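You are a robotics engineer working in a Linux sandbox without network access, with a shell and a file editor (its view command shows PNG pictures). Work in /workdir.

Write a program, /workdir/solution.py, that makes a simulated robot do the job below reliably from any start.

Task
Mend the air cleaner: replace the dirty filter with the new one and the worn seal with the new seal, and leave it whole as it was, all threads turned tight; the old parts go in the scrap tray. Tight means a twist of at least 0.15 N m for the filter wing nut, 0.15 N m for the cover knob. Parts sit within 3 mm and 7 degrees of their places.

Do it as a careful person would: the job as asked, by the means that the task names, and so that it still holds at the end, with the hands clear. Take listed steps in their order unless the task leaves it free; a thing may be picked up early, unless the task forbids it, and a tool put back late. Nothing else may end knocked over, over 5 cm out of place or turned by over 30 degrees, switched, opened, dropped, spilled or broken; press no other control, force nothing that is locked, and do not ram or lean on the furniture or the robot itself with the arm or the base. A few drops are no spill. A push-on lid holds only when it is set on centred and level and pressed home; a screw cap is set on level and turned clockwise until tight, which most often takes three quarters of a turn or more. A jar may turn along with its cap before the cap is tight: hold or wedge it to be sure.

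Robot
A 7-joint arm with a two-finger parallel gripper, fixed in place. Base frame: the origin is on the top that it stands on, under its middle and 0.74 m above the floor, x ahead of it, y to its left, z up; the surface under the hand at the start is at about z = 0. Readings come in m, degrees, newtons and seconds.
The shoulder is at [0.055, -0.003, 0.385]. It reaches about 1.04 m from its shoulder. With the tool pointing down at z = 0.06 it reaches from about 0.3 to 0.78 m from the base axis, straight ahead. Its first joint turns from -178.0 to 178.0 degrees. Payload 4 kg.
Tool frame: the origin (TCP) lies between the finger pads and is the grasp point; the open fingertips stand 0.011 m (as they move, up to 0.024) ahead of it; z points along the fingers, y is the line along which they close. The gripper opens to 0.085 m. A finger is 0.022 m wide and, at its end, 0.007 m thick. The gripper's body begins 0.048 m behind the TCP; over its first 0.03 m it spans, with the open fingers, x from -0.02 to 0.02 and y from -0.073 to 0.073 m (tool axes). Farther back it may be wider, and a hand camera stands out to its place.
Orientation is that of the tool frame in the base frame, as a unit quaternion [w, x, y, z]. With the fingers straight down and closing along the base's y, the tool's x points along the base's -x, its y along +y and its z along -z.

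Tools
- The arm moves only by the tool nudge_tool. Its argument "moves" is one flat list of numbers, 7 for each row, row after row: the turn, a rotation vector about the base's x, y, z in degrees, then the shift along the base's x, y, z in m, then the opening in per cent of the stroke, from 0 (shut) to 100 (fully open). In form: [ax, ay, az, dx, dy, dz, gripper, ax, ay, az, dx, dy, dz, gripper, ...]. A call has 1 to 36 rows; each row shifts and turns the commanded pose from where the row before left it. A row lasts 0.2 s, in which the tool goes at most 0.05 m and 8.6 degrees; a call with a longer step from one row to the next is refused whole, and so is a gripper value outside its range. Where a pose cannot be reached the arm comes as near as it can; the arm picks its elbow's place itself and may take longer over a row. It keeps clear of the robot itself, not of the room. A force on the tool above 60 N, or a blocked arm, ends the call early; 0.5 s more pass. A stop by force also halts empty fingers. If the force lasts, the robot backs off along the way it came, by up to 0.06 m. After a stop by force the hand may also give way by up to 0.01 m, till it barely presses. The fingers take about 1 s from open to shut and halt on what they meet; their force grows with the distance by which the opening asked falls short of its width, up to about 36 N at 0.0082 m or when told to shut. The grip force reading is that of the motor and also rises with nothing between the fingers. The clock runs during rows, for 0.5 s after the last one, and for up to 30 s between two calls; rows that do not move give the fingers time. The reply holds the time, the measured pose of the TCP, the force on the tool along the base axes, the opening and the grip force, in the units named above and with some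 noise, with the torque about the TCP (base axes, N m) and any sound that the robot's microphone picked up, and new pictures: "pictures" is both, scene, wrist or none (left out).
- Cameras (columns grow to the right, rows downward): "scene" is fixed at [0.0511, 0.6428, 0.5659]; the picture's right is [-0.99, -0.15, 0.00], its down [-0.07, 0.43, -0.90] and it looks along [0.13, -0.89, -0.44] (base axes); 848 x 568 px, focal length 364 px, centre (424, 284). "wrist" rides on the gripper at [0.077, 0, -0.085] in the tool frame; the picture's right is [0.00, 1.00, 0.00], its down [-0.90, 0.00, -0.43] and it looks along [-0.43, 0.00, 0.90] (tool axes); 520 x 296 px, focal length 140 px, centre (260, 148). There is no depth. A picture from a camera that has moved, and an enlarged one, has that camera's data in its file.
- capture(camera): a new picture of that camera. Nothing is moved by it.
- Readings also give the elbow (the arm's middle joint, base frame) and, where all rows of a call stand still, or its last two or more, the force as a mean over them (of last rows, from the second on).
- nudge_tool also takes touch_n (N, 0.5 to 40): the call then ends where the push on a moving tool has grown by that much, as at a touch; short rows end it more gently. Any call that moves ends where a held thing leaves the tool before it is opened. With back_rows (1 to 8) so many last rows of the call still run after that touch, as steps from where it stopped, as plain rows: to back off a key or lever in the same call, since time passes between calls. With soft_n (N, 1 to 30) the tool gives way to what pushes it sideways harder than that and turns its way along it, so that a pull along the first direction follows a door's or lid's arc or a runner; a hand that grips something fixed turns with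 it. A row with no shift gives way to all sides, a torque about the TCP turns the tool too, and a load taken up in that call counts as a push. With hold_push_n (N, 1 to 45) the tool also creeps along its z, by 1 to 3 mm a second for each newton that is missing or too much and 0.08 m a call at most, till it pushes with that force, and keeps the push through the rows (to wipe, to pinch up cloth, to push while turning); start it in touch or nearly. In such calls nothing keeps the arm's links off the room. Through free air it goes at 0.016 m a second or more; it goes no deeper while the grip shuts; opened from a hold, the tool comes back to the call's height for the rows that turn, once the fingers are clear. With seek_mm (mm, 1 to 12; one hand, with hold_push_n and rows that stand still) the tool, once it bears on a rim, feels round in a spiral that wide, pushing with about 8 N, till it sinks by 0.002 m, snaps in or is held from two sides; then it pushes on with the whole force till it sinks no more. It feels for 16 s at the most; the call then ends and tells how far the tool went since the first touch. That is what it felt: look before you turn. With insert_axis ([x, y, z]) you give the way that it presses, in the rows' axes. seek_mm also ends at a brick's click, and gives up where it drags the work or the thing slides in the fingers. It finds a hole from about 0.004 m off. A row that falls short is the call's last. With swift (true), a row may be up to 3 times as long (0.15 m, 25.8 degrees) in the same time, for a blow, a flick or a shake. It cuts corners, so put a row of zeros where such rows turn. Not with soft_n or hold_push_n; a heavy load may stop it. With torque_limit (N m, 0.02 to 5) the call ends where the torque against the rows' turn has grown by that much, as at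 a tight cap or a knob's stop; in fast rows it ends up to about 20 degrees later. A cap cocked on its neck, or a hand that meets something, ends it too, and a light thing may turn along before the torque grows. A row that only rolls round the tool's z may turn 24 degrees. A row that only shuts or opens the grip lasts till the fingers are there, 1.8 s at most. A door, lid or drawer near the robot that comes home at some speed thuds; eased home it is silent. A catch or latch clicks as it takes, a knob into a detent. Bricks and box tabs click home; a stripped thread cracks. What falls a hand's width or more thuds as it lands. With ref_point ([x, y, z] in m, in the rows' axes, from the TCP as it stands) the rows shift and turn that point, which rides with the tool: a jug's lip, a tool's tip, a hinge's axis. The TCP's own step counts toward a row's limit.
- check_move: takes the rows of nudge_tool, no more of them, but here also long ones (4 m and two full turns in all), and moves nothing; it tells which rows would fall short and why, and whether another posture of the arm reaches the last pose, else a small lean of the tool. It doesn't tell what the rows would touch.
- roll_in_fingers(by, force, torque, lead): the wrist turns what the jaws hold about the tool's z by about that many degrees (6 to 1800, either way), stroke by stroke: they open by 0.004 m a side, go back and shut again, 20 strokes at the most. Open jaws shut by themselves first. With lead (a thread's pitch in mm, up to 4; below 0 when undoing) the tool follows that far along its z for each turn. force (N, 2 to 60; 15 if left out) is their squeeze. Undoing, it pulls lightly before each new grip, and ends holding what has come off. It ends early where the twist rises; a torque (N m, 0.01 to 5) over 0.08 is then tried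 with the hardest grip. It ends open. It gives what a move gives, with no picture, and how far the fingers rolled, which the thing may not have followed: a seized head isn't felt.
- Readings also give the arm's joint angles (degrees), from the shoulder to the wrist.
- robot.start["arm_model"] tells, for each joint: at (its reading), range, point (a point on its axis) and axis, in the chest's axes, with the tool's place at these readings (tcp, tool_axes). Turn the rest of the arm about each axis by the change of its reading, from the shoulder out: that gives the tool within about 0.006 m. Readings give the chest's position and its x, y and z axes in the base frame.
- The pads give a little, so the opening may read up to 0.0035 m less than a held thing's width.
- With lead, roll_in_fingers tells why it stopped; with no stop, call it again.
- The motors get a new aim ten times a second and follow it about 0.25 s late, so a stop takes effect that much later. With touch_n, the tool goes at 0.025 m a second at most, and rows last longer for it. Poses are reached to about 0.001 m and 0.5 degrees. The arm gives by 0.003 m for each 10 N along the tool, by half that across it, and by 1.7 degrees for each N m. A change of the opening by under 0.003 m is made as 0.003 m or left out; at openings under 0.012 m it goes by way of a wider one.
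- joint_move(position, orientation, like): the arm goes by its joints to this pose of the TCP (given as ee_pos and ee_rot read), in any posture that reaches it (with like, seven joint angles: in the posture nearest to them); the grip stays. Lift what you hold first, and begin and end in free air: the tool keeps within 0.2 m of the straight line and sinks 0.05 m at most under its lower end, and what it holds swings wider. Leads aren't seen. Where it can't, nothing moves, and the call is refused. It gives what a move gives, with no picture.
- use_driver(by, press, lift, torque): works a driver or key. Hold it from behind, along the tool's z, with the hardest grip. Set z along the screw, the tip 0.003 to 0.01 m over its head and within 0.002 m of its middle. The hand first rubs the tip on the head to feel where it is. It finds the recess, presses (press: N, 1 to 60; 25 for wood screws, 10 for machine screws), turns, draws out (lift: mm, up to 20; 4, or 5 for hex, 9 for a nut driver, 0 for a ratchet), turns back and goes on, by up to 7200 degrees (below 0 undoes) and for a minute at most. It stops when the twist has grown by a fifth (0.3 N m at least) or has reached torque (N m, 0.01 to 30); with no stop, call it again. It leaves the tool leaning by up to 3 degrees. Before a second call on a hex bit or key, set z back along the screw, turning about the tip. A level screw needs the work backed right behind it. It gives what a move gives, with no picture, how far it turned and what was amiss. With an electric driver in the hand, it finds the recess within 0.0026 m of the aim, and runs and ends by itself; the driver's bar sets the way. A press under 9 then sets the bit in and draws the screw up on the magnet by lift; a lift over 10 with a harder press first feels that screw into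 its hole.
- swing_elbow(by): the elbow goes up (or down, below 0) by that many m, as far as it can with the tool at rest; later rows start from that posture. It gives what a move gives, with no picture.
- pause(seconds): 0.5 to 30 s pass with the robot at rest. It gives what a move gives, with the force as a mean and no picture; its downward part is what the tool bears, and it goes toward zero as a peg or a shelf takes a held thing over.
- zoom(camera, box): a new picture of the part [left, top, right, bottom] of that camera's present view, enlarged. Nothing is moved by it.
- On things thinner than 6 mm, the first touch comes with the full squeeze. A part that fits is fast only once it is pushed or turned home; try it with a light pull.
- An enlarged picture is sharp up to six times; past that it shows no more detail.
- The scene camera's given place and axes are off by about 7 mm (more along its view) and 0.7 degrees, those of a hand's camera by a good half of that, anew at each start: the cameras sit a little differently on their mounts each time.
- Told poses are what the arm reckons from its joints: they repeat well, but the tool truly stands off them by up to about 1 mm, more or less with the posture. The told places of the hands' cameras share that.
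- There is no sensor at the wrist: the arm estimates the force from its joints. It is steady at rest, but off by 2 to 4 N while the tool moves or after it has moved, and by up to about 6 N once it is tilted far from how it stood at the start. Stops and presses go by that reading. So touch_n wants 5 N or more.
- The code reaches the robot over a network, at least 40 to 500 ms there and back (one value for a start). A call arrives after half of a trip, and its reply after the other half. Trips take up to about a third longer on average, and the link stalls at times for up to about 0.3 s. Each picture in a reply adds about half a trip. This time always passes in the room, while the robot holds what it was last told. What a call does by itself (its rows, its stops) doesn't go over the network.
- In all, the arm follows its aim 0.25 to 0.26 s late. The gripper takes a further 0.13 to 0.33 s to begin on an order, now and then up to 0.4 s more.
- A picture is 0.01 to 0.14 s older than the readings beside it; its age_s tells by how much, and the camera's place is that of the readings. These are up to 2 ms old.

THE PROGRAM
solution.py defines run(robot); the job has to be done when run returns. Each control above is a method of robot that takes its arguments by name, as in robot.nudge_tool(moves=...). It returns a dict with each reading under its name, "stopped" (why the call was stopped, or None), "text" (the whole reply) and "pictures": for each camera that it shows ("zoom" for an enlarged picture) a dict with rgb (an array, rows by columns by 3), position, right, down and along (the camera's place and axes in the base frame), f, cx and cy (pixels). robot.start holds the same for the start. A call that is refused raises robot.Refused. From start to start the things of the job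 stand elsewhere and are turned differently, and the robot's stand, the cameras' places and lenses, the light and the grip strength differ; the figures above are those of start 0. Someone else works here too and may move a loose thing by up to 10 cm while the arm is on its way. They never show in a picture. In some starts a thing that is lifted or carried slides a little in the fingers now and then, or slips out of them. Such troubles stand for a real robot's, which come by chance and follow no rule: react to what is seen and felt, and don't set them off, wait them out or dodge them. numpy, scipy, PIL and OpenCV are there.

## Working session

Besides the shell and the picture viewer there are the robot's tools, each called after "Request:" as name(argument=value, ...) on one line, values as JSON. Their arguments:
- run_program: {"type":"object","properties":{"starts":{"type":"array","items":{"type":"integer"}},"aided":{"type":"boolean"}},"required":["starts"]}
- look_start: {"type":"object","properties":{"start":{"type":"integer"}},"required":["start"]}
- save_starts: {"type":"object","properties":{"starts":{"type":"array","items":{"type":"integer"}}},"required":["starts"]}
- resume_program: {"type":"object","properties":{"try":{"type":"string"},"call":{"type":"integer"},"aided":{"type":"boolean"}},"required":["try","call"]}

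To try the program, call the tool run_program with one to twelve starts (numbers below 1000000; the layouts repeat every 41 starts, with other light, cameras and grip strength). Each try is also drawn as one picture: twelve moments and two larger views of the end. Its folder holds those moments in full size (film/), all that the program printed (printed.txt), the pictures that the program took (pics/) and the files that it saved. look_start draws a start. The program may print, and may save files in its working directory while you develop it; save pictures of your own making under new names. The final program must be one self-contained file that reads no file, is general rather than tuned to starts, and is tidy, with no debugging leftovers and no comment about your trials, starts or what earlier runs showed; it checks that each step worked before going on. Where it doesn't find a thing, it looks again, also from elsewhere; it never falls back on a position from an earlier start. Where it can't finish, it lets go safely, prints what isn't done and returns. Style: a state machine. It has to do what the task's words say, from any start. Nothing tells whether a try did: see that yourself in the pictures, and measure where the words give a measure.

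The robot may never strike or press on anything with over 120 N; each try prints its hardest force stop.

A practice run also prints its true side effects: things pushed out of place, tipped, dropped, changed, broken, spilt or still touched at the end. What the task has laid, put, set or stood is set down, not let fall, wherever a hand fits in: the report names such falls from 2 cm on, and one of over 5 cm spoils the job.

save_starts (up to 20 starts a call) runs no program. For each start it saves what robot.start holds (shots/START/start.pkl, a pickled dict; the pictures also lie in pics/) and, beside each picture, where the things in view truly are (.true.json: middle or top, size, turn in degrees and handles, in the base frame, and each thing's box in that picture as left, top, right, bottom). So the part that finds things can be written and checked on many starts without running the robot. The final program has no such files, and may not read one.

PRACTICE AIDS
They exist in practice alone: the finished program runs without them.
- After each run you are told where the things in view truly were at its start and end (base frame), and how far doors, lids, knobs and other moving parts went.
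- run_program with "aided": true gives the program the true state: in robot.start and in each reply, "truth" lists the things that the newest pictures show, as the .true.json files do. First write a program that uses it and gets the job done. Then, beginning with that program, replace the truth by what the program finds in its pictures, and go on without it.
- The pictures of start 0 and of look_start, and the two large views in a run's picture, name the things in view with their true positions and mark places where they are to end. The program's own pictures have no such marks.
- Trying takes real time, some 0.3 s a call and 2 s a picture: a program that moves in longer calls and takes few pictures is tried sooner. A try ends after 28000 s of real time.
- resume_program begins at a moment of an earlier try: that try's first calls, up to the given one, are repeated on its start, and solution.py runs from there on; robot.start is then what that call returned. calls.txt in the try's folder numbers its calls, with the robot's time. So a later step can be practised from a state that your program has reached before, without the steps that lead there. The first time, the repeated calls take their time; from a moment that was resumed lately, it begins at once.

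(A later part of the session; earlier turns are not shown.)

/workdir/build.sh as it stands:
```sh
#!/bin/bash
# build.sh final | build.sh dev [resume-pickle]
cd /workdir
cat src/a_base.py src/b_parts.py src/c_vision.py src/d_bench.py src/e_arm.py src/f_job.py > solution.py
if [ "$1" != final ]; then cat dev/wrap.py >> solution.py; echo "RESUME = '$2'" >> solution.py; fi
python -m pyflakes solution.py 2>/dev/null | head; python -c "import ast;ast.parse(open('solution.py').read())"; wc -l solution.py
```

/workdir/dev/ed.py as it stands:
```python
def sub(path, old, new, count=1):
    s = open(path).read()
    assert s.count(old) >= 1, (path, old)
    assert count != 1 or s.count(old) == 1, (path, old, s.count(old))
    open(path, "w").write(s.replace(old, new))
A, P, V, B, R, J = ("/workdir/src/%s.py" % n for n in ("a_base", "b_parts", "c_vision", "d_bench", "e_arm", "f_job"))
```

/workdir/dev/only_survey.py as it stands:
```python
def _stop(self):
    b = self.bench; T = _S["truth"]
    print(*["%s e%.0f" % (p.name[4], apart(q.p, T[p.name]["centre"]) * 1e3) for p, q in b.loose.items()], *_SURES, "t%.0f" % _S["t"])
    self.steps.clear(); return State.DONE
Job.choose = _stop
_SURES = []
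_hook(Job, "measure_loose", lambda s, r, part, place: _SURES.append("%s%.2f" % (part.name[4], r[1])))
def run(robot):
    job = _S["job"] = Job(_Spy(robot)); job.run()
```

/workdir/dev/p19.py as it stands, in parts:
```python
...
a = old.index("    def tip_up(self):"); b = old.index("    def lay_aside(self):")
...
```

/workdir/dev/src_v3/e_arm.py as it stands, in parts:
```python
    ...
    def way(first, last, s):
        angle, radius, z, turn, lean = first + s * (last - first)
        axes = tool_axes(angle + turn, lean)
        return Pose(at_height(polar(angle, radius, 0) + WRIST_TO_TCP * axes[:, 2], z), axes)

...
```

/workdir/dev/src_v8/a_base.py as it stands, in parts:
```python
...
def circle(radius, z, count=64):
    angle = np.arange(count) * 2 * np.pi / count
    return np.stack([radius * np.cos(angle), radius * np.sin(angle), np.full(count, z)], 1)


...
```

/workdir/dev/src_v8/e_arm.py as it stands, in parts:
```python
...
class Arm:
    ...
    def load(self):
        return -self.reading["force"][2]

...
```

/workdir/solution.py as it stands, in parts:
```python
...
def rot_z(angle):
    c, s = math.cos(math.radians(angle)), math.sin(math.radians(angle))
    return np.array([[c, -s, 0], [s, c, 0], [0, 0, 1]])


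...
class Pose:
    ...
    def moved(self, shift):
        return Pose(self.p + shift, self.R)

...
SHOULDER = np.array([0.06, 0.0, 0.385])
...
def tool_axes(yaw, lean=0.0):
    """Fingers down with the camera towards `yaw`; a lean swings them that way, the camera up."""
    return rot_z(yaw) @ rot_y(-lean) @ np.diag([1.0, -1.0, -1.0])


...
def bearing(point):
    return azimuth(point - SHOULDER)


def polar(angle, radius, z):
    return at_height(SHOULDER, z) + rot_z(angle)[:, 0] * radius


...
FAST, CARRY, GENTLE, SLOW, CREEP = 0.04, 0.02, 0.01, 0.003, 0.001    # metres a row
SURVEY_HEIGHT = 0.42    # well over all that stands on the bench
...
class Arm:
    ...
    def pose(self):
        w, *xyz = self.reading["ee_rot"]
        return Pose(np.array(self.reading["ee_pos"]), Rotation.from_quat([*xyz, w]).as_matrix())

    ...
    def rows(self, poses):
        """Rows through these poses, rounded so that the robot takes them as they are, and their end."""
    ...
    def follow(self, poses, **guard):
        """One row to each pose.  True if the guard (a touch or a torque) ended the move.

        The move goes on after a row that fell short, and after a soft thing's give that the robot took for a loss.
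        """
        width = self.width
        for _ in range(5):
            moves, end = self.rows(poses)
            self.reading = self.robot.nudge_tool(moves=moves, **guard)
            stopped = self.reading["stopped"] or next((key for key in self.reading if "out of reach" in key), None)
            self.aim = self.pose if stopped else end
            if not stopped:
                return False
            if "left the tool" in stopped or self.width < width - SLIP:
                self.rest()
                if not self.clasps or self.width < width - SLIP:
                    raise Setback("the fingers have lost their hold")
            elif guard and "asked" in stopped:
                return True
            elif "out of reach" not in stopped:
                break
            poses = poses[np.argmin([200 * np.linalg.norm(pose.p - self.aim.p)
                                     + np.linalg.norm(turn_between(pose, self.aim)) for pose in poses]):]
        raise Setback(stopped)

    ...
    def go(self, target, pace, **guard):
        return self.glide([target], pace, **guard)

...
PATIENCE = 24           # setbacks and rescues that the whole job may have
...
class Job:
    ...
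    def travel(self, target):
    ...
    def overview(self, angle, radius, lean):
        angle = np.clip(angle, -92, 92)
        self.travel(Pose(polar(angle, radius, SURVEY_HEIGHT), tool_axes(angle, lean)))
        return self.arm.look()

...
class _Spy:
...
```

```bash
cd /workdir && head -12 runs/066_start25/log.txt | cut -c1-260; echo; head -24 runs/040_start25/log.txt | cut -c1-260; echo; head -12 runs/040_start36/log.txt | cut -c1-260; python - <<'EOF'
import pickle,glob,numpy as np
for f in sorted(glob.glob('shots/*/start.pkl'),key=lambda f:int(f.split('/')[1])):
    d=pickle.load(open(f,'rb')); print(f.split('/')[1],np.round(d['ee_pos'],2),np.round(d['joint angles']).astype(int),np.round(d['elbow'],2), np.round(d['ee_rot'],2))
EOF
```

```text
   0.0 #0 STATE survey knob cpu 1
   1.0 #1   . nudge 1  [-107.5 447.2 297.8] yaw -179.9 lean 0.1 F [0.0, 0.0, 0.0] T 0.0 w 85.3 ff 0 j3567 -20 11 62 60  
   1.8 #2   . nudge 8  [-107.4 447.2 297.8] yaw -179.9 lean 0.1 F [-0.1, 0.0, 0.0] T 0.0 w 85.3 ff 0 j3567 -20 11 62 60 stopped in row 1: the arm was blocked (arm near the robot's body); the commanded pose is now the measured one 
   1.8 #2 SETBACK survey Setback stopped in row 1: the arm was blocked (arm near the robot's body); the commanded pose is now the measured one
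   1.8 #3    truth [0.163, 0.548, 0.139] 0 [0.128, 0.151] stud None
   1.8 #3 STATE recover knob cpu 1
   1.8 #3 STATE survey knob cpu 1
   3.3 #4   . nudge 1  [-107.4 447.2 297.8] yaw -179.9 lean 0.1 F [0.1, 0.1, -0.1] T 0.01 w 85.3 ff 0 j3567 -20 11 62 60  
   4.2 #5   . nudge 8  [-107.5 447.2 297.8] yaw -179.9 lean 0.1 F [0.0, 0.0, 0.0] T 0.0 w 85.3 ff 0 j3567 -20 11 62 60 stopped in row 1: the arm was blocked (arm near the robot's body); the commanded pose is now the measured one 
   4.2 #5 SETBACK survey Setback stopped in row 1: the arm was blocked (arm near the robot's body); the commanded pose is now the measured one
   4.2 #6    truth [0.163, 0.548, 0.139] 0 [0.128, 0.151] stud None
   4.2 #6 STATE recover knob cpu 1

   0.0 #0 STATE survey knob cpu 0
   1.0 #1   . nudge 1  [-107.5 447.2 297.8] yaw -179.9 lean 0.1 F [0.0, 0.0, 0.0] T 0.0 w 85.3 ff 0 j3567 -20 11 62 60  
   2.8 #2   . nudge 6  [-107.7 447.5 325.3] yaw -179.9 lean 0.2 F [-3.1, -0.1, -1.6] T 0.04 w 85.3 ff 0 j3567 -27 14 67 57 stopped in row 4: the arm was blocked (arm near the robot's body); the commanded pose is now the measured one 
   2.8 #2 SETBACK survey Setback stopped in row 4: the arm was blocked (arm near the robot's body); the commanded pose is now the measured one
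   2.8 #3    truth [0.163, 0.548, 0.139] 0 [0.128, 0.151] stud None
   2.8 #3 STATE recover knob cpu 0
   2.8 #3 STATE survey knob cpu 0
   4.3 #4   . nudge 1  [-106.9 447.2 323.7] yaw -179.9 lean 0.1 F [-2.9, 0.1, -1.0] T 0.1 w 85.3 ff 0 j3567 -27 14 67 57  
   5.5 #5   . nudge 5  [-107.7 446.7 334.0] yaw -179.9 lean 0.2 F [-1.3, 0.0, -1.0] T -0.1 w 85.3 ff 0 j3567 -28 14 69 57 stopped in row 3: the arm was blocked (arm near the robot's body); the commanded pose is now the measured one 
   5.5 #5 SETBACK survey Setback stopped in row 3: the arm was blocked (arm near the robot's body); the commanded pose is now the measured one
   5.5 #6    truth [0.163, 0.548, 0.139] 0 [0.128, 0.151] stud None
   5.5 #6 STATE recover knob cpu 0
   5.5 #6 STATE survey knob cpu 0
   6.9 #7   . nudge 1  [-107.3 446.9 332.9] yaw -179.9 lean 0.1 F [-1.8, 0.1, -1.0] T -0.11 w 85.3 ff 0 j3567 -28 14 68 57  
   8.2 #8   . nudge 5  [-107.7 447.1 344.0] yaw -179.9 lean 0.2 F [-1.0, -2.0, -1.2] T 0.01 w 85.3 ff 0 j3567 -28 14 70 57 stopped in row 3: the arm was blocked (arm near the robot's body); the commanded pose is now the measured one 
   8.2 #8 SETBACK survey Setback stopped in row 3: the arm was blocked (arm near the robot's body); the commanded pose is now the measured one
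   8.2 #9    truth [0.163, 0.548, 0.139] 0 [0.128, 0.151] stud None
   8.2 #9 STATE recover knob cpu 1
   8.2 #9 STATE survey knob cpu 1
   9.6 #10   . nudge 1  [-107.5 447.0 342.9] yaw -179.9 lean 0.1 F [-1.0, -1.9, -0.9] T 0.02 w 85.3 ff 0 j3567 -28 14 70 57  
  11.2 #11   . nudge 4  [-107.6 446.9 419.6] yaw -179.9 lean 0.2 F [-2.4, 0.9, -2.1] T 0.03 w 85.3 ff 0 j3567 -37 16 83 56  
  12.2 #12   . nudge 14  [-107.6 446.8 419.0] yaw -179.9 lean 0.1 F [-2.4, 0.6, -2.0] T 0.04 w 85.3 ff 0 j3567 -37 16 83 56 stopped in row 1: the arm was blocked (arm near the robot's body); the commanded pose is now the measured one 
  12.2 #12 SETBACK survey Setback stopped in row 1: the arm was blocked (arm near the robot's body); the commanded pose is now the measured one
  12.2 #13    truth [0.163, 0.548, 0.139] 0 [0.128, 0.151] stud None

   0.0 #0 STATE survey knob cpu 0
   0.8 #1   . nudge 1  [473.1 265.9 364.1] yaw 180.0 lean -0.1 F [-0.4, 0.3, 0.3] T -0.04 w 85.1 ff 0 j3567 -18 8 74 140  
   2.2 #2   . nudge 4  [473.1 265.5 420.5] yaw -180.0 lean -0.1 F [-0.7, 0.3, -0.4] T -0.19 w 85.1 ff 0 j3567 -19 8 83 140  
   7.2 #3   . nudge 22  [385.8 209.8 420.1] yaw 32.9 lean 0.2 F [1.1, 0.5, 1.6] T -0.04 w 85.1 ff 0 j3567 3 0 77 1  
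   8.5 #4   . nudge 4  [396.4 216.6 420.6] yaw 32.8 lean 12.0 F [-0.8, 0.2, 1.8] T -0.03 w 85.1 ff 0 j3567 3 0 63 0  
   8.5 #6  M spot cover [414.3 1.9] 0.71 [377.1 -72.4] 0.61 [395.7 -35.2] 0.46 TRUE [0.407, -0.005, 0.079]
  11.1 #7   . nudge 8  [419.5 1.6 419.8] yaw 0.2 lean 9.9 F [0.3, 1.8, 0.6] T 0.01 w 85.1 ff 0 j3567 17 0 65 0  
  13.5 #9   . nudge 8  [424.7 -208.7 419.8] yaw -29.8 lean 14.8 F [-1.4, 0.7, 1.6] T -0.01 w 85.1 ff 0 j3567 32 -4 59 4  
  16.4 #11   . nudge 10  [579.6 3.9 419.8] yaw 0.4 lean 27.7 F [0.1, -0.2, 2.3] T -0.09 w 85.1 ff 0 j3567 21 -7 43 6  
  17.6 #12   . nudge 3  [579.5 1.8 419.9] yaw 0.4 lean 28.4 F [0.3, 0.4, 1.9] T 0.06 w 85.1 ff 0 j3567 21 -8 42 7  
  20.4 #14   . nudge 10  [422.1 211.7 420.1] yaw 30.3 lean 15.0 F [-1.3, -2.8, -0.8] T 0.0 w 85.1 ff 0 j3567 6 0 59 0  
  20.4 #15  M spot cover [414.3 26.6] 0.93 [408.1 -16.7] 0.85 [451.4 -152.8] 0.39 TRUE [0.407, -0.005, 0.079]
0 [ 0.27 -0.43  0.27] [ -60   30    6   93   -3   57 -113] [ 0.16 -0.19  0.75] [0. 0. 1. 0.]
1 [ 0.5  -0.22  0.32] [  -8   30   30   85  -16   69 -140] [ 0.27 -0.04  0.75] [0. 0. 1. 0.]
2 [ 0.29 -0.36  0.36] [ -55   18    5   94   -2   68 -120] [ 0.13 -0.11  0.78] [0. 0. 1. 0.]
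3 [-0.18  0.42  0.31] [ 98  33 -34  86  19  67  44] [0.03 0.22 0.74] [0. 0. 1. 0.]
4 [ 0.15 -0.43  0.33] [-75  22   5  93  -2  65 -99] [ 0.1  -0.16  0.77] [0. 0. 1. 0.]
5 [ 0.51 -0.14  0.32] [  14   32   50   90  -25   71 -139] [0.28 0.05 0.74] [ 0. -0.  1.  0.]
6 [ 0.18 -0.43  0.3 ] [ -74   24    1   96   -1   60 -105] [ 0.1  -0.17  0.77] [0. 0. 1. 0.]
7 [ 0.37 -0.34  0.33] [ -46   24    4   90   -2   65 -130] [ 0.18 -0.13  0.77] [0. 0. 1. 0.]
8 [0.13 0.41 0.28] [ 72  23 -11 103   5  54  94] [0.12 0.15 0.77] [0. 0. 1. 0.]
9 [0.38 0.38 0.34] [ 51  29   2  79  -1  72 131] [0.19 0.16 0.75] [0. 0. 1. 0.]
10 [0.54 0.1  0.36] [-19  36 -54  80  29  78 145] [ 0.29 -0.09  0.73] [ 0. -0.  1.  0.]
11 [ 0.28 -0.43  0.29] [ -62   30    2   89   -1   61 -116] [ 0.16 -0.19  0.75] [0. 0. 1. 0.]
12 [ 0.24 -0.38  0.31] [ -61   21    5   99   -2   61 -114] [ 0.13 -0.13  0.78] [0. 0. 1. 0.]
13 [ 0.36 -0.26  0.33] [ -31   16   13  102   -4   62 -135] [ 0.16 -0.07  0.79] [ 0. -0.  1.  0.]
14 [0.32 0.3  0.3 ] [ 43  19  -7 105   3  56 128] [0.16 0.09 0.78] [ 0. -0.  1.  0.]
15 [0.26 0.37 0.32] [ 57  20  -6  99   2  62 116] [0.14 0.12 0.78] [0. 0. 1. 0.]
16 [0.21 0.5  0.26] [ 69  37  -8  83   6  61 102] [0.16 0.23 0.72] [0. 0. 1. 0.]
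17 [ 0.05 -0.5   0.29] [-89  31   4  86  -2  62 -87] [ 0.06 -0.22  0.74] [ 0.  0.  1. -0.]
18 [0.46 0.01 0.35] [-47  37 -78  97  37  77 142] [ 0.22 -0.19  0.73] [0. 0. 1. 0.]
19 [ 0.36 -0.26  0.33] [ -31   16   13  103   -4   61 -135] [ 0.16 -0.06  0.79] [0. 0. 1. 0.]
20 [ 0.33 -0.38  0.3 ] [ -52   26    3   93   -2   61 -124] [ 0.17 -0.15  0.76] [0. 0. 1. 0.]
21 [ 0.54 -0.05  0.32] [  24   33   49   88  -26   71 -152] [0.28 0.09 0.74] [ 0.  0.  1. -0.]
22 [0.57 0.04 0.27] [-26  47 -57  84  40  71 144] [ 0.33 -0.14  0.68] [0. 0. 1. 0.]
23 [ 0.39 -0.28  0.33] [ -32   21   11   96   -4   64 -135] [ 0.18 -0.09  0.78] [0. 0. 1. 0.]
24 [0.51 0.18 0.35] [ -5  34 -46  80  24  76 138] [ 0.29 -0.03  0.74] [0. 0. 1. 0.]
25 [-0.11  0.45  0.3 ] [ 97  30 -20  89  11  63  60] [0.04 0.21 0.75] [-0. -0.  1.  0.]
26 [ 0.27 -0.35  0.36] [ -56   16    5   96   -2   67 -119] [ 0.12 -0.1   0.79] [0. 0. 1. 0.]
27 [ 0.34 -0.35  0.3 ] [ -48   25    4   96   -2   59 -127] [ 0.17 -0.14  0.77] [ 0. -0.  1.  0.]
28 [0.54 0.01 0.28] [-31  43 -57  89  38  69 147] [ 0.3  -0.16  0.7 ] [0. 0. 1. 0.]
29 [0.36 0.34 0.29] [ 42  26  -8  95   4  59 128] [0.2  0.12 0.76] [0. 0. 1. 0.]
30 [0.35 0.32 0.26] [ 41  27 -10 102   6  52 127] [0.21 0.12 0.76] [0. 0. 1. 0.]
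31 [-0.22  0.4   0.29] [101  36 -39  86  24  66  36] [0.02 0.24 0.73] [-0.  0.  1.  0.]
32 [ 0.41 -0.29  0.28] [ -31   27   13   97   -7   56 -133] [ 0.22 -0.1   0.76] [0. 0. 1. 0.]
33 [ 0.33 -0.32  0.3 ] [ -48   20    4  102   -1   58 -128] [ 0.15 -0.11  0.78] [0. 0. 1. 0.]
34 [ 0.56 -0.23  0.26] [  -7   43   33   77  -24   68 -138] [ 0.34 -0.04  0.69] [0. 0. 1. 0.]
35 [ 0.46 -0.3   0.26] [ -28   33   14   90   -9   59 -135] [ 0.26 -0.11  0.74] [0. 0. 1. 0.]
36 [0.47 0.27 0.36] [ 21  28 -18  79   9  74 140] [0.24 0.07 0.76] [0. 0. 1. 0.]
37 [ 0.15 -0.5   0.31] [-74  32  10  81  -6  68 -96] [ 0.12 -0.21  0.74] [0. 0. 1. 0.]
38 [ 0.12 -0.48  0.36] [-78  26   9  82  -4  73 -94] [ 0.09 -0.18  0.76] [0. 0. 1. 0.]
39 [ 0.31 -0.31  0.28] [ -49   20    3  108   -2   52 -127] [ 0.15 -0.11  0.78] [0. 0. 1. 0.]
40 [ 0.24 -0.43  0.27] [ -65   29    4   95   -3   56 -110] [ 0.14 -0.19  0.75] [ 0. -0.  1.  0.]
41 [ 0.52 -0.15  0.36] [  11   31   49   82  -23   78 -141] [0.28 0.04 0.74] [ 0. -0.  1.  0.]
42 [ 0.02 -0.46  0.32] [-93  25   3  90  -2  65 -84] [ 0.05 -0.18  0.77] [0. 0. 1. 0.]
77 [ 0.51 -0.19  0.36] [   0   29   39   81  -18   76 -141] [ 0.27 -0.    0.75] [0. 0. 1. 0.]
```

View /workdir/runs/066_start25/film.png

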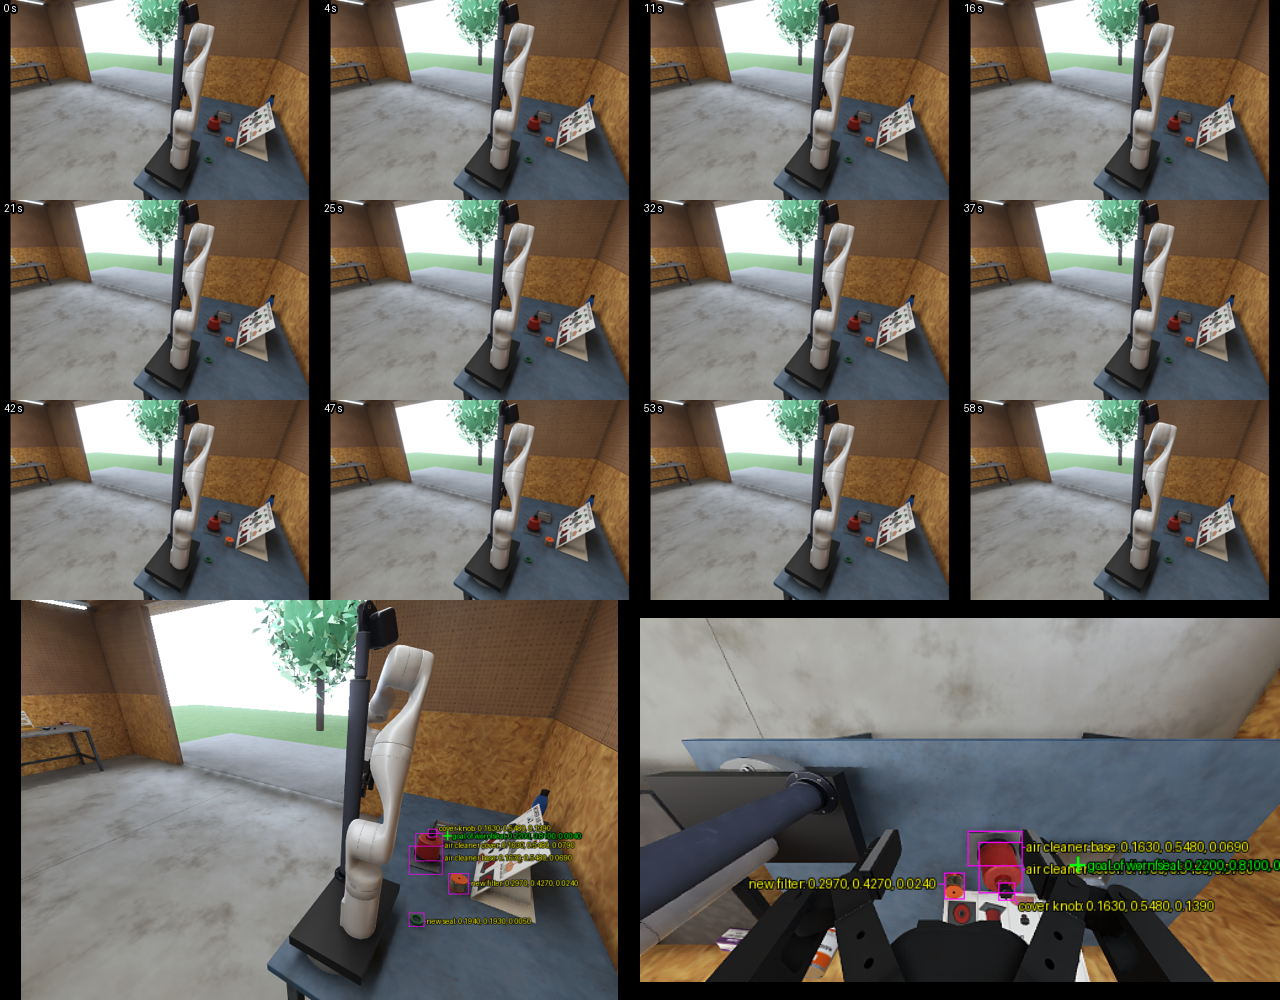

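```bash
cd /workdir && ls -d runs/*_start25 runs/*_start3 runs/*_start31; grep -l "near the robot" runs/0[3-6]*/log.txt; for r in $(ls -d runs/04[1-9]_start25 runs/04*_start3 runs/04*_start31 2>/dev/null); do echo $r; head -7 $r/log.txt | cut -c1-200; done; grep -n "def survey" -A8 runs/04[1-9]_start25/solution.py | head -30; python - <<'EOF'
import json,glob,numpy as np
for f in sorted(glob.glob('runs/06[05]*/pics/000_wrist.json')):
    print(f.split('/')[1][-3:],np.round(json.load(open(f))['position'],2),end='; ')
EOF
```

```text
runs/016_start3
runs/019_start3
runs/019_start31
runs/040_start25
runs/040_start3
runs/040_start31
runs/066_start25
runs/040_start25/log.txt
runs/066_start25/log.txt
runs/040_start3
   0.0 #0 STATE survey knob cpu 0
   1.4 #1   . nudge 1  [-178.2 424.1 310.3] yaw 180.0 lean 0.0 F [-0.4, 0.1, -0.3] T 0.0 w 85.3 ff 0 j3567 -34 19 67 44  
   3.1 #2   . nudge 5  [-177.7 424.2 419.5] yaw 180.0 lean 0.0 F [0.4, 0.8, -0.6] T -0.15 w 85.3 ff 0 j3567 -48 23 86 42  
   6.6 #3   . nudge 13  [-14.4 378.5 419.6] yaw 100.9 lean 0.2 F [0.8, 0.3, -1.2] T -0.26 w 85.3 ff 0 j3567 -45 11 78 -12  
   8.4 #4   . nudge 5  [46.5 399.8 419.8] yaw 92.0 lean 12.1 F [-0.7, 0.1, -0.5] T -0.14 w 85.3 ff 0 j3567 -42 6 63 -5  
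   9.4 #5   . swing 0 {'by': 0.3} [46.1 399.7 419.9] yaw 92.0 lean 12.1 F [-0.5, 0.3, -0.5] T -0.13 w 85.3 ff 0 j3567 -42 6 63 -5  out of reach, approached as fa 
   9.4 #7  M spot cover [129.6 447.4] 0.86 [111.1 484.5] 0.32 [86.3 447.4] 0.26 TRUE [0.133, 0.45, 0.079]
runs/040_start31
   0.0 #0 STATE survey knob cpu 0
   1.4 #1   . nudge 1  [-218.9 404.8 293.6] yaw -179.9 lean 0.1 F [0.5, 0.0, 0.1] T 0.01 w 85.1 ff 0 j3567 -38 23 66 35  
   3.5 #2   . nudge 6  [-219.1 404.4 421.0] yaw -179.9 lean 0.2 F [0.5, -0.8, -0.4] T 0.39 w 85.1 ff 0 j3567 -49 24 87 36  
   6.9 #3   . nudge 13  [-25.5 377.6 419.8] yaw 103.1 lean 0.0 F [-0.6, 1.4, 0.7] T 0.29 w 85.1 ff 0 j3567 -50 13 78 -13  
   8.9 #4   . nudge 5  [47.0 399.7 420.7] yaw 91.9 lean 11.8 F [-1.2, -1.2, 0.1] T 0.31 w 85.1 ff 0 j3567 -46 7 63 -6  
  10.0 #5   . swing 0 {'by': 0.3} [46.5 399.7 420.4] yaw 91.9 lean 11.7 F [-1.2, -1.3, 0.0] T 0.31 w 85.1 ff 0 j3567 -46 7 63 -6  out of reach, approached as fa 
  10.0 #7  M spot cover [117.3 608.3] 0.76 [80.1 589.7] 0.43 [408.1 725.8] 0.28 TRUE [0.109, 0.602, 0.079]
300 [0.45 0.15 0.4 ]; 301 [0.18 0.41 0.44]; 302 [ 0.45 -0.14  0.34]; 303 [0.46 0.05 0.37]; 304 [-0.06 -0.47  0.42]; 305 [ 0.42 -0.08  0.42]; 306 [ 0.08 -0.43  0.42]; 307 [ 0.33 -0.36  0.43]; 308 [ 0.47 -0.03  0.35]; 309 [ 0.44 -0.18  0.44]; 310 [ 0.3  -0.39  0.43]; 311 [0.13 0.45 0.39]; 312 [-0.26  0.42  0.38]; 313 [ 0.47 -0.02  0.39]; 314 [ 0.31 -0.36  0.41]; 315 [0.32 0.37 0.4 ]; 316 [ 0.46 -0.05  0.44]; 317 [0.35 0.23 0.39]; 318 [0.12 0.42 0.43]; 319 [0.47 0.02 0.39]; 320 [ 0.29 -0.27  0.41]; 321 [ 0.24 -0.37  0.44]; 322 [0.46 0.05 0.36]; 323 [ 0.43 -0.2   0.43]; grep: runs/04[1-9]_start25/solution.py: No such file or directory
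```

```bash
cd /workdir && cat > dev/exp25.py <<'EOF'
def run(robot):
    job = _S["job"] = Job(_Spy(robot)); arm = job.arm; a = arm.aim
    def chk(name, poses):
        r = robot.check_move(moves=arm.rows(poses)[0]); print(name, str(r.get("would fall short", "ok"))[:110])
    for name, d in dict(up=(0, 0, .04), down=(0, 0, -.03), xp=(.04, 0, 0), xm=(-.04, 0, 0), yp=(0, .04, 0), ym=(0, -.04, 0)).items():
        chk(name, [a.moved(np.array(d))])
    for t in (-5, 5):
        chk("turn%d" % t, [Pose(SHOULDER) @ Pose(np.zeros(3), rot_z(t)) @ Pose(-SHOULDER) @ a])
        chk("roll%d" % t, [Pose(a.p, rot_z(t) @ a.R)])
    def attempt(name, f):
        try: f(); print(name, "ok", np.round(arm.pose.p, 3), np.round(arm.reading["joint angles"]), np.round(arm.reading["elbow"], 3))
        except Exception as e: print(name, "NO", str(e)[:200], np.round(arm.pose.p, 3))
    attempt("plain", lambda: arm.go(Pose(polar(np.clip(bearing(a.p), -90, 90), 0.45, SURVEY_HEIGHT), a.R), FAST))
    def jm():
        angle = float(np.clip(bearing(arm.aim.p), -70, 70))
        x, y, z, w = Rotation.from_matrix(tool_axes(angle, 20)).as_quat().tolist()
        arm.reading = robot.joint_move(position=polar(angle, .45, SURVEY_HEIGHT).tolist(), orientation=[w, x, y, z], like=[angle, 10, 0, 95, 0, 55, 0]); arm.aim = arm.pose
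        print(arm.reading["text"][:300], arm.reading["time"])
    attempt("joint", jm)
    attempt("o92", lambda: job.overview(92, .36, 10))
    attempt("o92b", lambda: job.overview(92, .62, 28))
    attempt("o92c", lambda: job.overview(92, .45, 18))
EOF
./build.sh dev && cat dev/exp25.py >> solution.py
```

```text
2231 solution.py
```

Request:
run_program(starts=[25,31], aided=true)

```text
start 25: the program ran to its end; ended at 12 s after 17 calls; force stops 0; side effects: none; picture: runs/067_start25/film.png
truly, at the start (base frame, m): air cleaner base middle [0.163, 0.548, 0.069], turned -87.0 degrees; new seal middle [0.194, 0.193, 0.005], turned -7.0 degrees; new filter middle [0.297, 0.427, 0.024], turned -178.0 degrees; air cleaner cover middle [0.163, 0.548, 0.079], turned -87.0 degrees; cover knob middle [0.163, 0.548, 0.139], turned -87.0 degrees; scrap tray top [0.22, 0.81, 0.004], turned -90.0 degrees
truly, at the end (base frame, m): air cleaner base middle [0.163, 0.548, 0.069], turned -87.0 degrees; new seal middle [0.194, 0.193, 0.005], turned -7.0 degrees; new filter middle [0.297, 0.427, 0.024], turned -178.0 degrees; air cleaner cover middle [0.163, 0.548, 0.079], turned -87.0 degrees; cover knob middle [0.163, 0.548, 0.139], turned -87.0 degrees; scrap tray top [0.22, 0.81, 0.004], turned -90.0 degrees
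up ok
down ok
xp ok
xm ok
yp ok
ym ok
turn-5 ok
roll-5 ok
turn5 ok
roll5 ok
plain NO stopped in row 1: the arm was blocked (arm near the robot's body); the commanded pose is now the measured one [-0.108  0.447  0.298]
time: 5.2
ee_pos: [-0.091, 0.4562, 0.302]
ee_rot: [-0.013, 0.029, 0.999, 0.001]
force: [-2.2, -0.6, -0.4]
torque: [0.04, -0.17, -0.04]
width: 0.0853
finger_force: 0.1
joint angles: [94.2, 29.8, -20.1, 88.7, 9.6, 62.6, 60.5]
elbow: [0.0499, 0.207, 0.7509]
chest position: [0.0003, 0.0002, 0.3849]
ches 5.2
joint ok [-0.091  0.456  0.302] [ 94.  30. -20.  89.  10.  63.  60.] [0.05  0.207 0.751]
o92 NO stopped in row 3: the arm was blocked (arm near the robot's body); the commanded pose is now the measured one [-0.091  0.456  0.305]
o92b NO stopped in row 3: the arm was blocked (arm near the robot's body); the commanded pose is now the measured one [-0.089  0.457  0.318]
o92c NO stopped in row 1: the arm was blocked (arm near the robot's body); the commanded pose is now the measured one [-0.088  0.457  0.328]

start 31: the program ran to its end; ended at 22 s after 19 calls; force stops 0; side effects: none; picture: runs/067_start31/film.png
truly, at the start (base frame, m): air cleaner base middle [0.109, 0.602, 0.069], turned -178.0 degrees; new seal middle [0.167, 0.252, 0.005], turned 44.0 degrees; new filter middle [0.301, 0.367, 0.024], turned -130.0 degrees; air cleaner cover middle [0.109, 0.602, 0.079], turned -178.0 degrees; cover knob middle [0.109, 0.602, 0.139], turned -178.0 degrees; scrap tray top [0.22, 0.81, 0.004], turned -90.0 degrees
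truly, at the end (base frame, m): air cleaner base middle [0.109, 0.602, 0.069], turned -178.0 degrees; new seal middle [0.167, 0.252, 0.005], turned 44.0 degrees; new filter middle [0.301, 0.367, 0.024], turned -130.0 degrees; air cleaner cover middle [0.109, 0.602, 0.079], turned -178.0 degrees; cover knob middle [0.109, 0.602, 0.139], turned -178.0 degrees; scrap tray top [0.22, 0.81, 0.004], turned -90.0 degrees
up ok
down ok
xp ok
xm ok
yp ok
ym ok
turn-5 ok
roll-5 ok
turn5 ok
roll5 ok
plain ok [0.061 0.45  0.42 ] [ 62.  25. -43.  79.  16.  82.  76.] [0.146 0.149 0.769]
time: 11.1
ee_pos: [0.214, 0.4227, 0.4205]
ee_rot: [-0.099, 0.807, 0.564, 0.142]
force: [0.4, -1.6, -1.1]
torque: [0.21, -0.21, 0.22]
width: 0.0851
finger_force: 0.0
joint angles: [64.4, 6.1, -6.0, 100.9, 1.0, 53.0, -0.9]
elbow: [0.0842, 0.0381, 0.8032]
chest position: [0.0002, -0.0, 0.3847]
chest a 11.1
joint ok [0.214 0.423 0.42 ] [ 64.   6.  -6. 101.   1.  53.  -1.] [0.084 0.038 0.803]
o92 ok [0.047 0.36  0.42 ] [ 74.   1. -18. 104.   0.  65.  -0.] [0.066 0.001 0.806]
o92b ok [0.038 0.619 0.42 ] [ 83.  25. -13.  80.   8.  48.  -5.] [0.086 0.172 0.768]
o92c ok [0.045 0.45  0.42 ] [ 78.   8. -16.  99.   3.  56.  -2.] [0.077 0.053 0.802]
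```

```bash
cd /workdir && grep -n "joint\|nudge" runs/067_start25/log.txt | cut -c1-230 | head; python - <<'EOF'
import pickle,numpy as np,cv2
ims=[]
for s in (25,31,3):
    d=pickle.load(open(f'shots/{s}/start.pkl','rb')); p=d['pictures']['scene']
    R=np.stack([p['right'],p['down'],p['along']],1); c=np.array(p['position'])
    im=np.ascontiguousarray(p['rgb'][...,::-1]).astype(np.uint8)
    def px(q):
        l=(np.array(q)-c)@R; return (int(p['cx']+p['f']*l[0]/l[2]),int(p['cy']+p['f']*l[1]/l[2]))
    for z in np.arange(0.1,1.0,0.1): cv2.circle(im,px((-0.05,0.17,z)),2,(0,255,0),-1)
    cv2.circle(im,px(d['elbow']),3,(0,0,255),-1)
    u=px((0,0.1,0.5))[0]; im=im[:, max(0,u-150):max(0,u-150)+300]; ims.append(cv2.resize(im,None,fx=1.7,fy=1.7,interpolation=cv2.INTER_CUBIC)); print(s,c)
    if s==25: print(d['arm_model']); print([k for k in d])
cv2.imwrite('view/a.jpg',np.hstack(ims))
EOF
```

```text
1:   3.7 #1   . nudge 8  [-107.5 447.2 297.8] yaw -179.9 lean 0.1 F [0.0, 0.0, 0.1] T 0.0 w 85.3 ff 0 j3567 -20 11 62 60 stopped in row 1: the arm was blocked (arm near the robot's body); the commanded pose is now the measured one
2:   6.5 #2   . nudge 3  [-91.0 456.0 305.1] yaw 176.8 lean 1.5 F [-1.6, 0.2, -1.2] T 0.05 w 85.3 ff 0 j3567 -20 9 63 60 stopped in row 3: the arm was blocked (arm near the robot's body); the commanded pose is now the measured one
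3:   7.9 #3   . nudge 3  [-90.6 456.0 316.6] yaw 176.8 lean 1.5 F [-2.6, -0.8, -2.9] T -0.06 w 85.3 ff 0 j3567 -22 10 65 59  
4:   9.2 #4   . nudge 17  [-88.6 457.2 317.8] yaw 174.5 lean 1.5 F [-1.8, 0.1, -0.6] T 0.12 w 85.3 ff 0 j3567 -22 10 65 58 stopped in row 3: the arm was blocked (arm near the robot's body); the commanded pose is now the measured o
5:  10.7 #5   . nudge 3  [-88.4 457.0 327.7] yaw 174.6 lean 1.5 F [-1.0, 0.1, -2.4] T -0.02 w 85.3 ff 0 j3567 -22 10 66 58  
6:  11.6 #6   . nudge 15  [-88.3 457.2 327.7] yaw 174.5 lean 1.5 F [-1.6, 0.2, -2.5] T -0.01 w 85.3 ff 0 j3567 -22 10 66 58 stopped in row 1: the arm was blocked (arm near the robot's body); the commanded pose is now the measured 
25 [ 0.2162 -0.4937  0.7261]
{'at': [97.24, 30.03, -20.17, 89.19, 11.08, 62.66, 60.07], 'range': [[-175.0, 175.0], [-126.0, 126.0], [-175.0, 175.0], [2.0, 145.0], [-175.0, 175.0], [-117.0, 117.0], [-175.0, 175.0]], 'point': [[0.06, 0.0, -0.1283], [0.0653, 0.0007, 0.0], [0.0584, 0.1059, 0.1822], [0.0394, 0.2077, 0.3654], [-0.0591, 0.3655, 0.2712], [-0.1064, 0.4469, 0.2227], [-0.107, 0.447, 0.0552]], 'axis': [[0.0, 0.0, 1.0], [-0.992, -0.1261, 0.0], [0.0631, -0.4965, -0.8658], [-0.8936, -0.4145, 0.1726], [0.4453, -0.7696, 0.4575], [-0.866, -0.5001, 0.0017], [0.0025, -0.0009, 1.0]], 'slides': [False, False, False, False, False, False, False], 'tcp': [-0.1074, 0.4471, -0.0868], 'tool_axes': [[-1.0, -0.0013, 0.0025], [-0.0013, 1.0, 0.0009], [-0.0025, 0.0009, -1.0]]}
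['stopped', 'text', 'time', 'ee_pos', 'ee_rot', 'force', 'torque', 'width', 'finger_force', 'joint angles', 'elbow', 'chest position', 'chest axes', 'pictures', 'arm_model']
31 [0.3955 0.648  0.563 ]
3 [0.0477 0.6456 0.5631]
```

View /workdir/view/a.jpg

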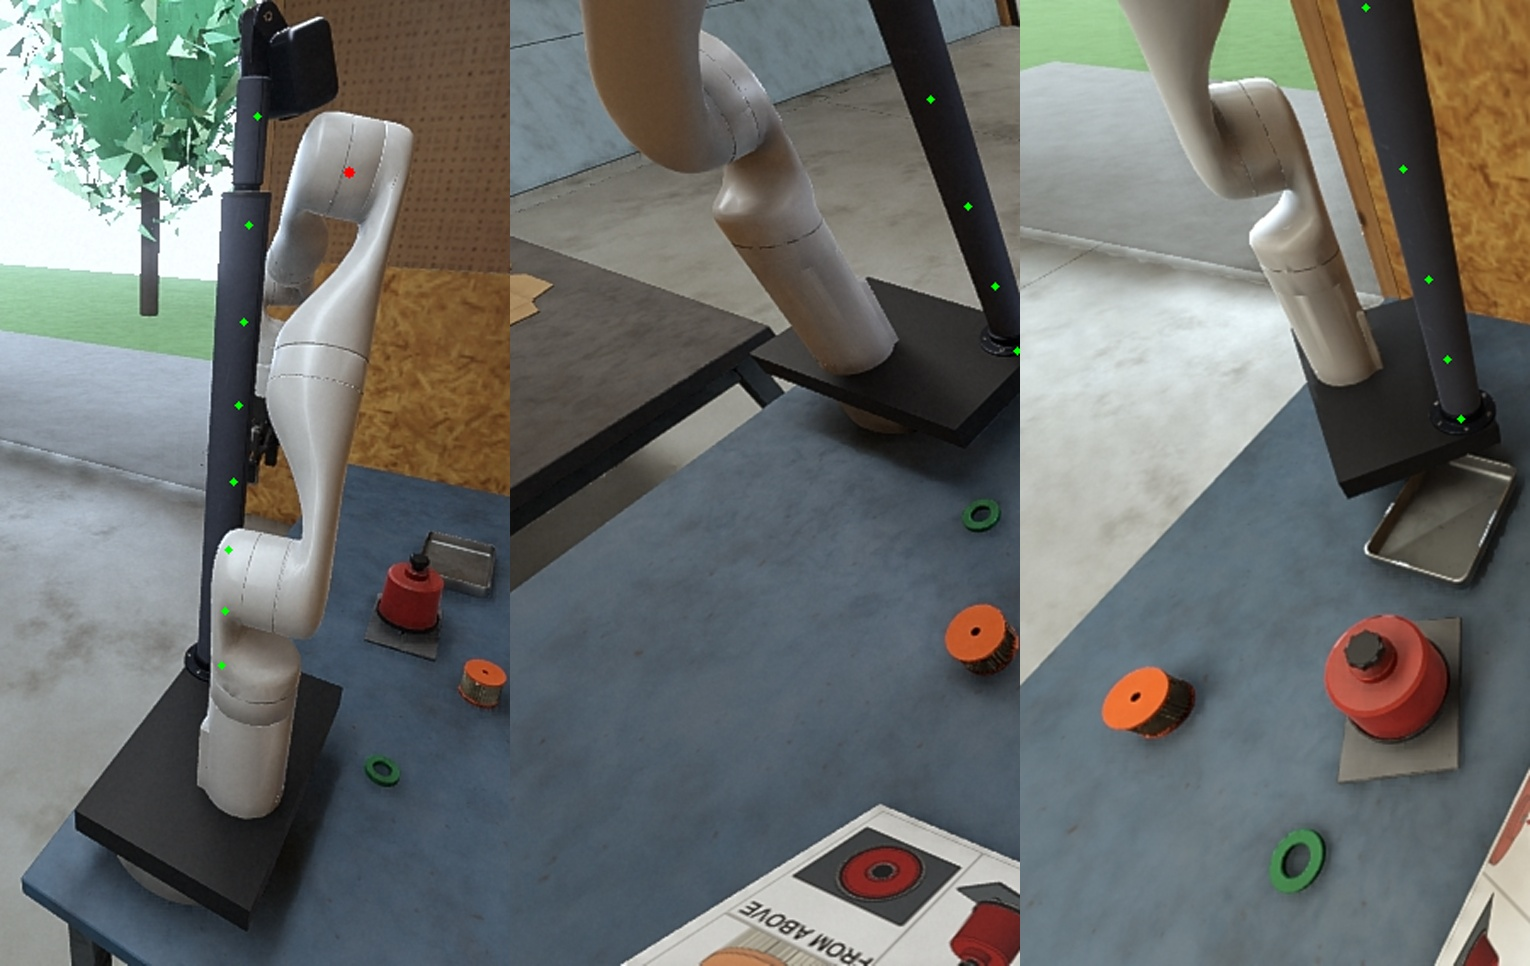

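```bash
cd /workdir && cat > dev/exp25.py <<'EOF'
def run(robot):
    job = _S["job"] = Job(_Spy(robot)); arm = job.arm; a = arm.aim
    def attempt(name, f):
        try: f(); print(name, "ok", np.round(arm.pose.p, 3), np.round(arm.reading["joint angles"]), np.round(arm.reading["elbow"], 3), arm.reading["stopped"], [k for k in arm.reading if "reach" in k])
        except Exception as e: print(name, "NO", str(e)[:70], np.round(arm.pose.p, 3), np.round(arm.reading["elbow"], 3))
    def sw(by):
        arm.reading = robot.swing_elbow(by=by)
    attempt("swing", lambda: sw(-0.04))
    attempt("plain", lambda: arm.go(Pose(polar(np.clip(bearing(a.p), -90, 90), 0.45, SURVEY_HEIGHT), a.R), FAST))
    attempt("o92", lambda: job.overview(92, .36, 10))
    attempt("o92b", lambda: job.overview(92, .62, 28))
    attempt("o92c", lambda: job.overview(92, .45, 18))
    for ang, r, z in ((100, .45, .3), (100, .55, .42), (105, .45, .2), (110, .4, .3), (110, .5, .35), (112, .6, .2), (100, .35, .2), (90, .5, .42)):
        attempt("p%d %.2f %.2f" % (ang, r, z), lambda: job.travel(Pose(polar(ang, r, z), tool_axes(ang))))
EOF
./build.sh dev && cat dev/exp25.py >> solution.py
```

```text
2231 solution.py
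```

Request:
run_program(starts=[25], aided=true)

```text
start 25: the program ran to its end; ended at 51 s after 29 calls; force stops 0; side effects: none; picture: runs/068_start25/film.png
truly, at the start (base frame, m): air cleaner base middle [0.163, 0.548, 0.069], turned -87.0 degrees; new seal middle [0.194, 0.193, 0.005], turned -7.0 degrees; new filter middle [0.297, 0.427, 0.024], turned -178.0 degrees; air cleaner cover middle [0.163, 0.548, 0.079], turned -87.0 degrees; cover knob middle [0.163, 0.548, 0.139], turned -87.0 degrees; scrap tray top [0.22, 0.81, 0.004], turned -90.0 degrees
truly, at the end (base frame, m): air cleaner base middle [0.163, 0.548, 0.069], turned -87.0 degrees; new seal middle [0.194, 0.193, 0.005], turned -7.0 degrees; new filter middle [0.297, 0.427, 0.024], turned -178.0 degrees; air cleaner cover middle [0.163, 0.548, 0.079], turned -87.0 degrees; cover knob middle [0.163, 0.548, 0.139], turned -87.0 degrees; scrap tray top [0.22, 0.81, 0.004], turned -90.0 degrees
swing ok [-0.108  0.447  0.298] [ 78.  40. -55.  88.  34.  70.  41.] [0.121 0.257 0.712] None []
plain ok [0.061 0.449 0.42 ] [ 53.  31. -62.  79.  27.  86.  67.] [0.192 0.163 0.75 ] None []
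o92 ok [0.048 0.359 0.42 ] [ 43.   2. -50. 103.   2.  65.  -1.] [0.075 0.003 0.805] None ['out of reach, approached as far as the arm can']
o92b ok [0.039 0.619 0.42 ] [ 82.  25. -15.  80.  10.  48.  -7.] [0.09  0.171 0.768] None ['out of reach, approached as far as the arm can']
o92c ok [0.044 0.449 0.42 ] [ 76.   8. -18.  99.   4.  56.  -3.] [0.079 0.052 0.802] None []
p100 0.45 0.30 NO stopped in row 4: the arm was blocked (arm near the robot's body); the [0.026 0.449 0.415] [0.089 0.083 0.796]
p100 0.55 0.42 NO stopped in row 2: the arm was blocked (arm near the robot's body); the [0.024 0.452 0.416] [0.09  0.088 0.795]
p105 0.45 0.20 ok [-0.056  0.434  0.2  ] [ 87.  37. -28. 102.  22.  47. -20.] [0.081 0.249 0.723] None []
p110 0.40 0.30 ok [-0.077  0.376  0.3  ] [ 84.  23. -35. 103.  16.  59. -16.] [0.082 0.161 0.773] None []
p110 0.50 0.35 ok [-0.111  0.47   0.35 ] [ 90.  32. -33.  79.  18.  74. -15.] [0.065 0.221 0.743] None []
p112 0.60 0.20 ok [-0.164  0.557  0.2  ] [ 99.  53. -28.  67.  25.  65. -16.] [0.016 0.332 0.639] None []
p100 0.35 0.20 ok [-0.     0.345  0.2  ] [ 78.  27. -28. 121.  21.  37. -21.] [0.104 0.185 0.76 ] None []
p90 0.50 0.42 ok [0.06 0.5  0.42] [ 73.  29. -29.  69.  14.  85. -11.] [0.124 0.193 0.753] None []
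```

Request:
save_starts(starts=[1009,1050,1091,1132,1173,1214,1255,1296,1015,1056,1097,1138,1179,1220,1028,1069,1110,1151,1192,1233])

```text
shots/1009: start.pkl, pics/000_scene.true.json, pics/000_wrist.true.json
shots/1050: start.pkl, pics/000_scene.true.json, pics/000_wrist.true.json
shots/1091: start.pkl, pics/000_scene.true.json, pics/000_wrist.true.json
shots/1132: start.pkl, pics/000_scene.true.json, pics/000_wrist.true.json
shots/1173: start.pkl, pics/000_scene.true.json, pics/000_wrist.true.json
shots/1214: start.pkl, pics/000_scene.true.json, pics/000_wrist.true.json
shots/1255: start.pkl, pics/000_scene.true.json, pics/000_wrist.true.json
shots/1296: start.pkl, pics/000_scene.true.json, pics/000_wrist.true.json
shots/1015: start.pkl, pics/000_scene.true.json, pics/000_wrist.true.json
shots/1056: start.pkl, pics/000_scene.true.json, pics/000_wrist.true.json
shots/1097: start.pkl, pics/000_scene.true.json, pics/000_wrist.true.json
shots/1138: start.pkl, pics/000_scene.true.json, pics/000_wrist.true.json
shots/1179: start.pkl, pics/000_scene.true.json, pics/000_wrist.true.json
shots/1220: start.pkl, pics/000_scene.true.json, pics/000_wrist.true.json
shots/1028: start.pkl, pics/000_scene.true.json, pics/000_wrist.true.json
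shots/1069: start.pkl, pics/000_scene.true.json, pics/000_wrist.true.json
shots/1110: start.pkl, pics/000_scene.true.json, pics/000_wrist.true.json
shots/1151: start.pkl, pics/000_scene.true.json, pics/000_wrist.true.json
shots/1192: start.pkl, pics/000_scene.true.json, pics/000_wrist.true.json
shots/1233: start.pkl, pics/000_scene.true.json, pics/000_wrist.true.json
```

```bash
cd /workdir/dev && cat > p28.py <<'EOF'
from ed import *
sub(R, '''        The move goes on after a row that fell short, and after a soft thing's give that the robot took for a loss.
''', '''        The move goes on after a row that fell short, after a soft thing's give that the robot took for a loss,
        and, with the elbow lower, after the mast on the robot's stand was in the elbow's way.
''')
sub(R, '''            elif "out of reach" not in stopped:
''', '''            elif "robot's body" in stopped:
                self.reading = self.robot.swing_elbow(by=-0.04)
            elif "out of reach" not in stopped:
''')
EOF
python p28.py; cd ..; python - <<'EOF'
import pickle,glob,numpy as np
out=[]
for f in glob.glob('shots/*/start.pkl'):
    d=pickle.load(open(f,'rb')); e=np.array(d['elbow'])
    out.append((round(np.linalg.norm(e-(0,0.16,0.85)),3),f.split('/')[1],np.round(d['ee_pos'],2).tolist(),np.round(d['joint angles']).astype(int).tolist(),e.round(2).tolist()))
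for o in sorted(out)[:12]: print(*o)
EOF
cat >> dev/only_survey.py <<'EOF'
def _stop2(self):
    if self.patience == PATIENCE and "MAST" in globals():
        for ang, r, z in ((92, .45, .42), (100, .45, .3), (100, .55, .42), (92, .4, .42), (105, .45, .42), (92, .5, .42), (110, .36, .3)):
            try: self.travel(Pose(polar(ang, r, z), tool_axes(ang)))
            except Exception as e: print("NO", ang, r, z, str(e)[:60])
    return _stop(self)
Job.choose = _stop2
EOF
./build.sh dev && cat dev/only_survey.py >> solution.py && echo "MAST = 1" >> solution.py
```

```text
0.098 1192 [-0.01, 0.46, 0.34] [94, 25, -6, 87, 3, 68, 79] [0.05, 0.17, 0.77]
0.112 1110 [-0.02, 0.46, 0.29] [94, 28, -9, 92, 4, 61, 76] [0.05, 0.19, 0.76]
0.118 25 [-0.11, 0.45, 0.3] [97, 30, -20, 89, 11, 63, 60] [0.04, 0.21, 0.75]
0.121 1220 [-0.04, 0.46, 0.27] [96, 30, -10, 94, 6, 56, 72] [0.04, 0.21, 0.75]
0.123 1056 [-0.13, 0.46, 0.33] [98, 31, -23, 82, 12, 70, 58] [0.04, 0.21, 0.75]
0.126 1097 [0.07, 0.46, 0.3] [83, 26, -9, 94, 5, 60, 87] [0.09, 0.18, 0.76]
0.13 1214 [-0.17, 0.43, 0.34] [96, 32, -37, 83, 20, 71, 45] [0.04, 0.22, 0.74]
0.132 1151 [-0.18, 0.42, 0.33] [97, 33, -37, 84, 20, 70, 44] [0.04, 0.22, 0.74]
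0.132 3 [-0.18, 0.42, 0.31] [98, 33, -34, 86, 19, 67, 44] [0.03, 0.22, 0.74]
0.139 8 [0.13, 0.41, 0.28] [72, 23, -11, 103, 5, 54, 94] [0.12, 0.15, 0.77]
0.141 1069 [0.15, 0.45, 0.33] [74, 25, -6, 90, 3, 66, 99] [0.11, 0.17, 0.77]
0.144 1050 [-0.21, 0.41, 0.3] [100, 35, -39, 86, 23, 67, 38] [0.03, 0.24, 0.73]
2234 solution.py
```

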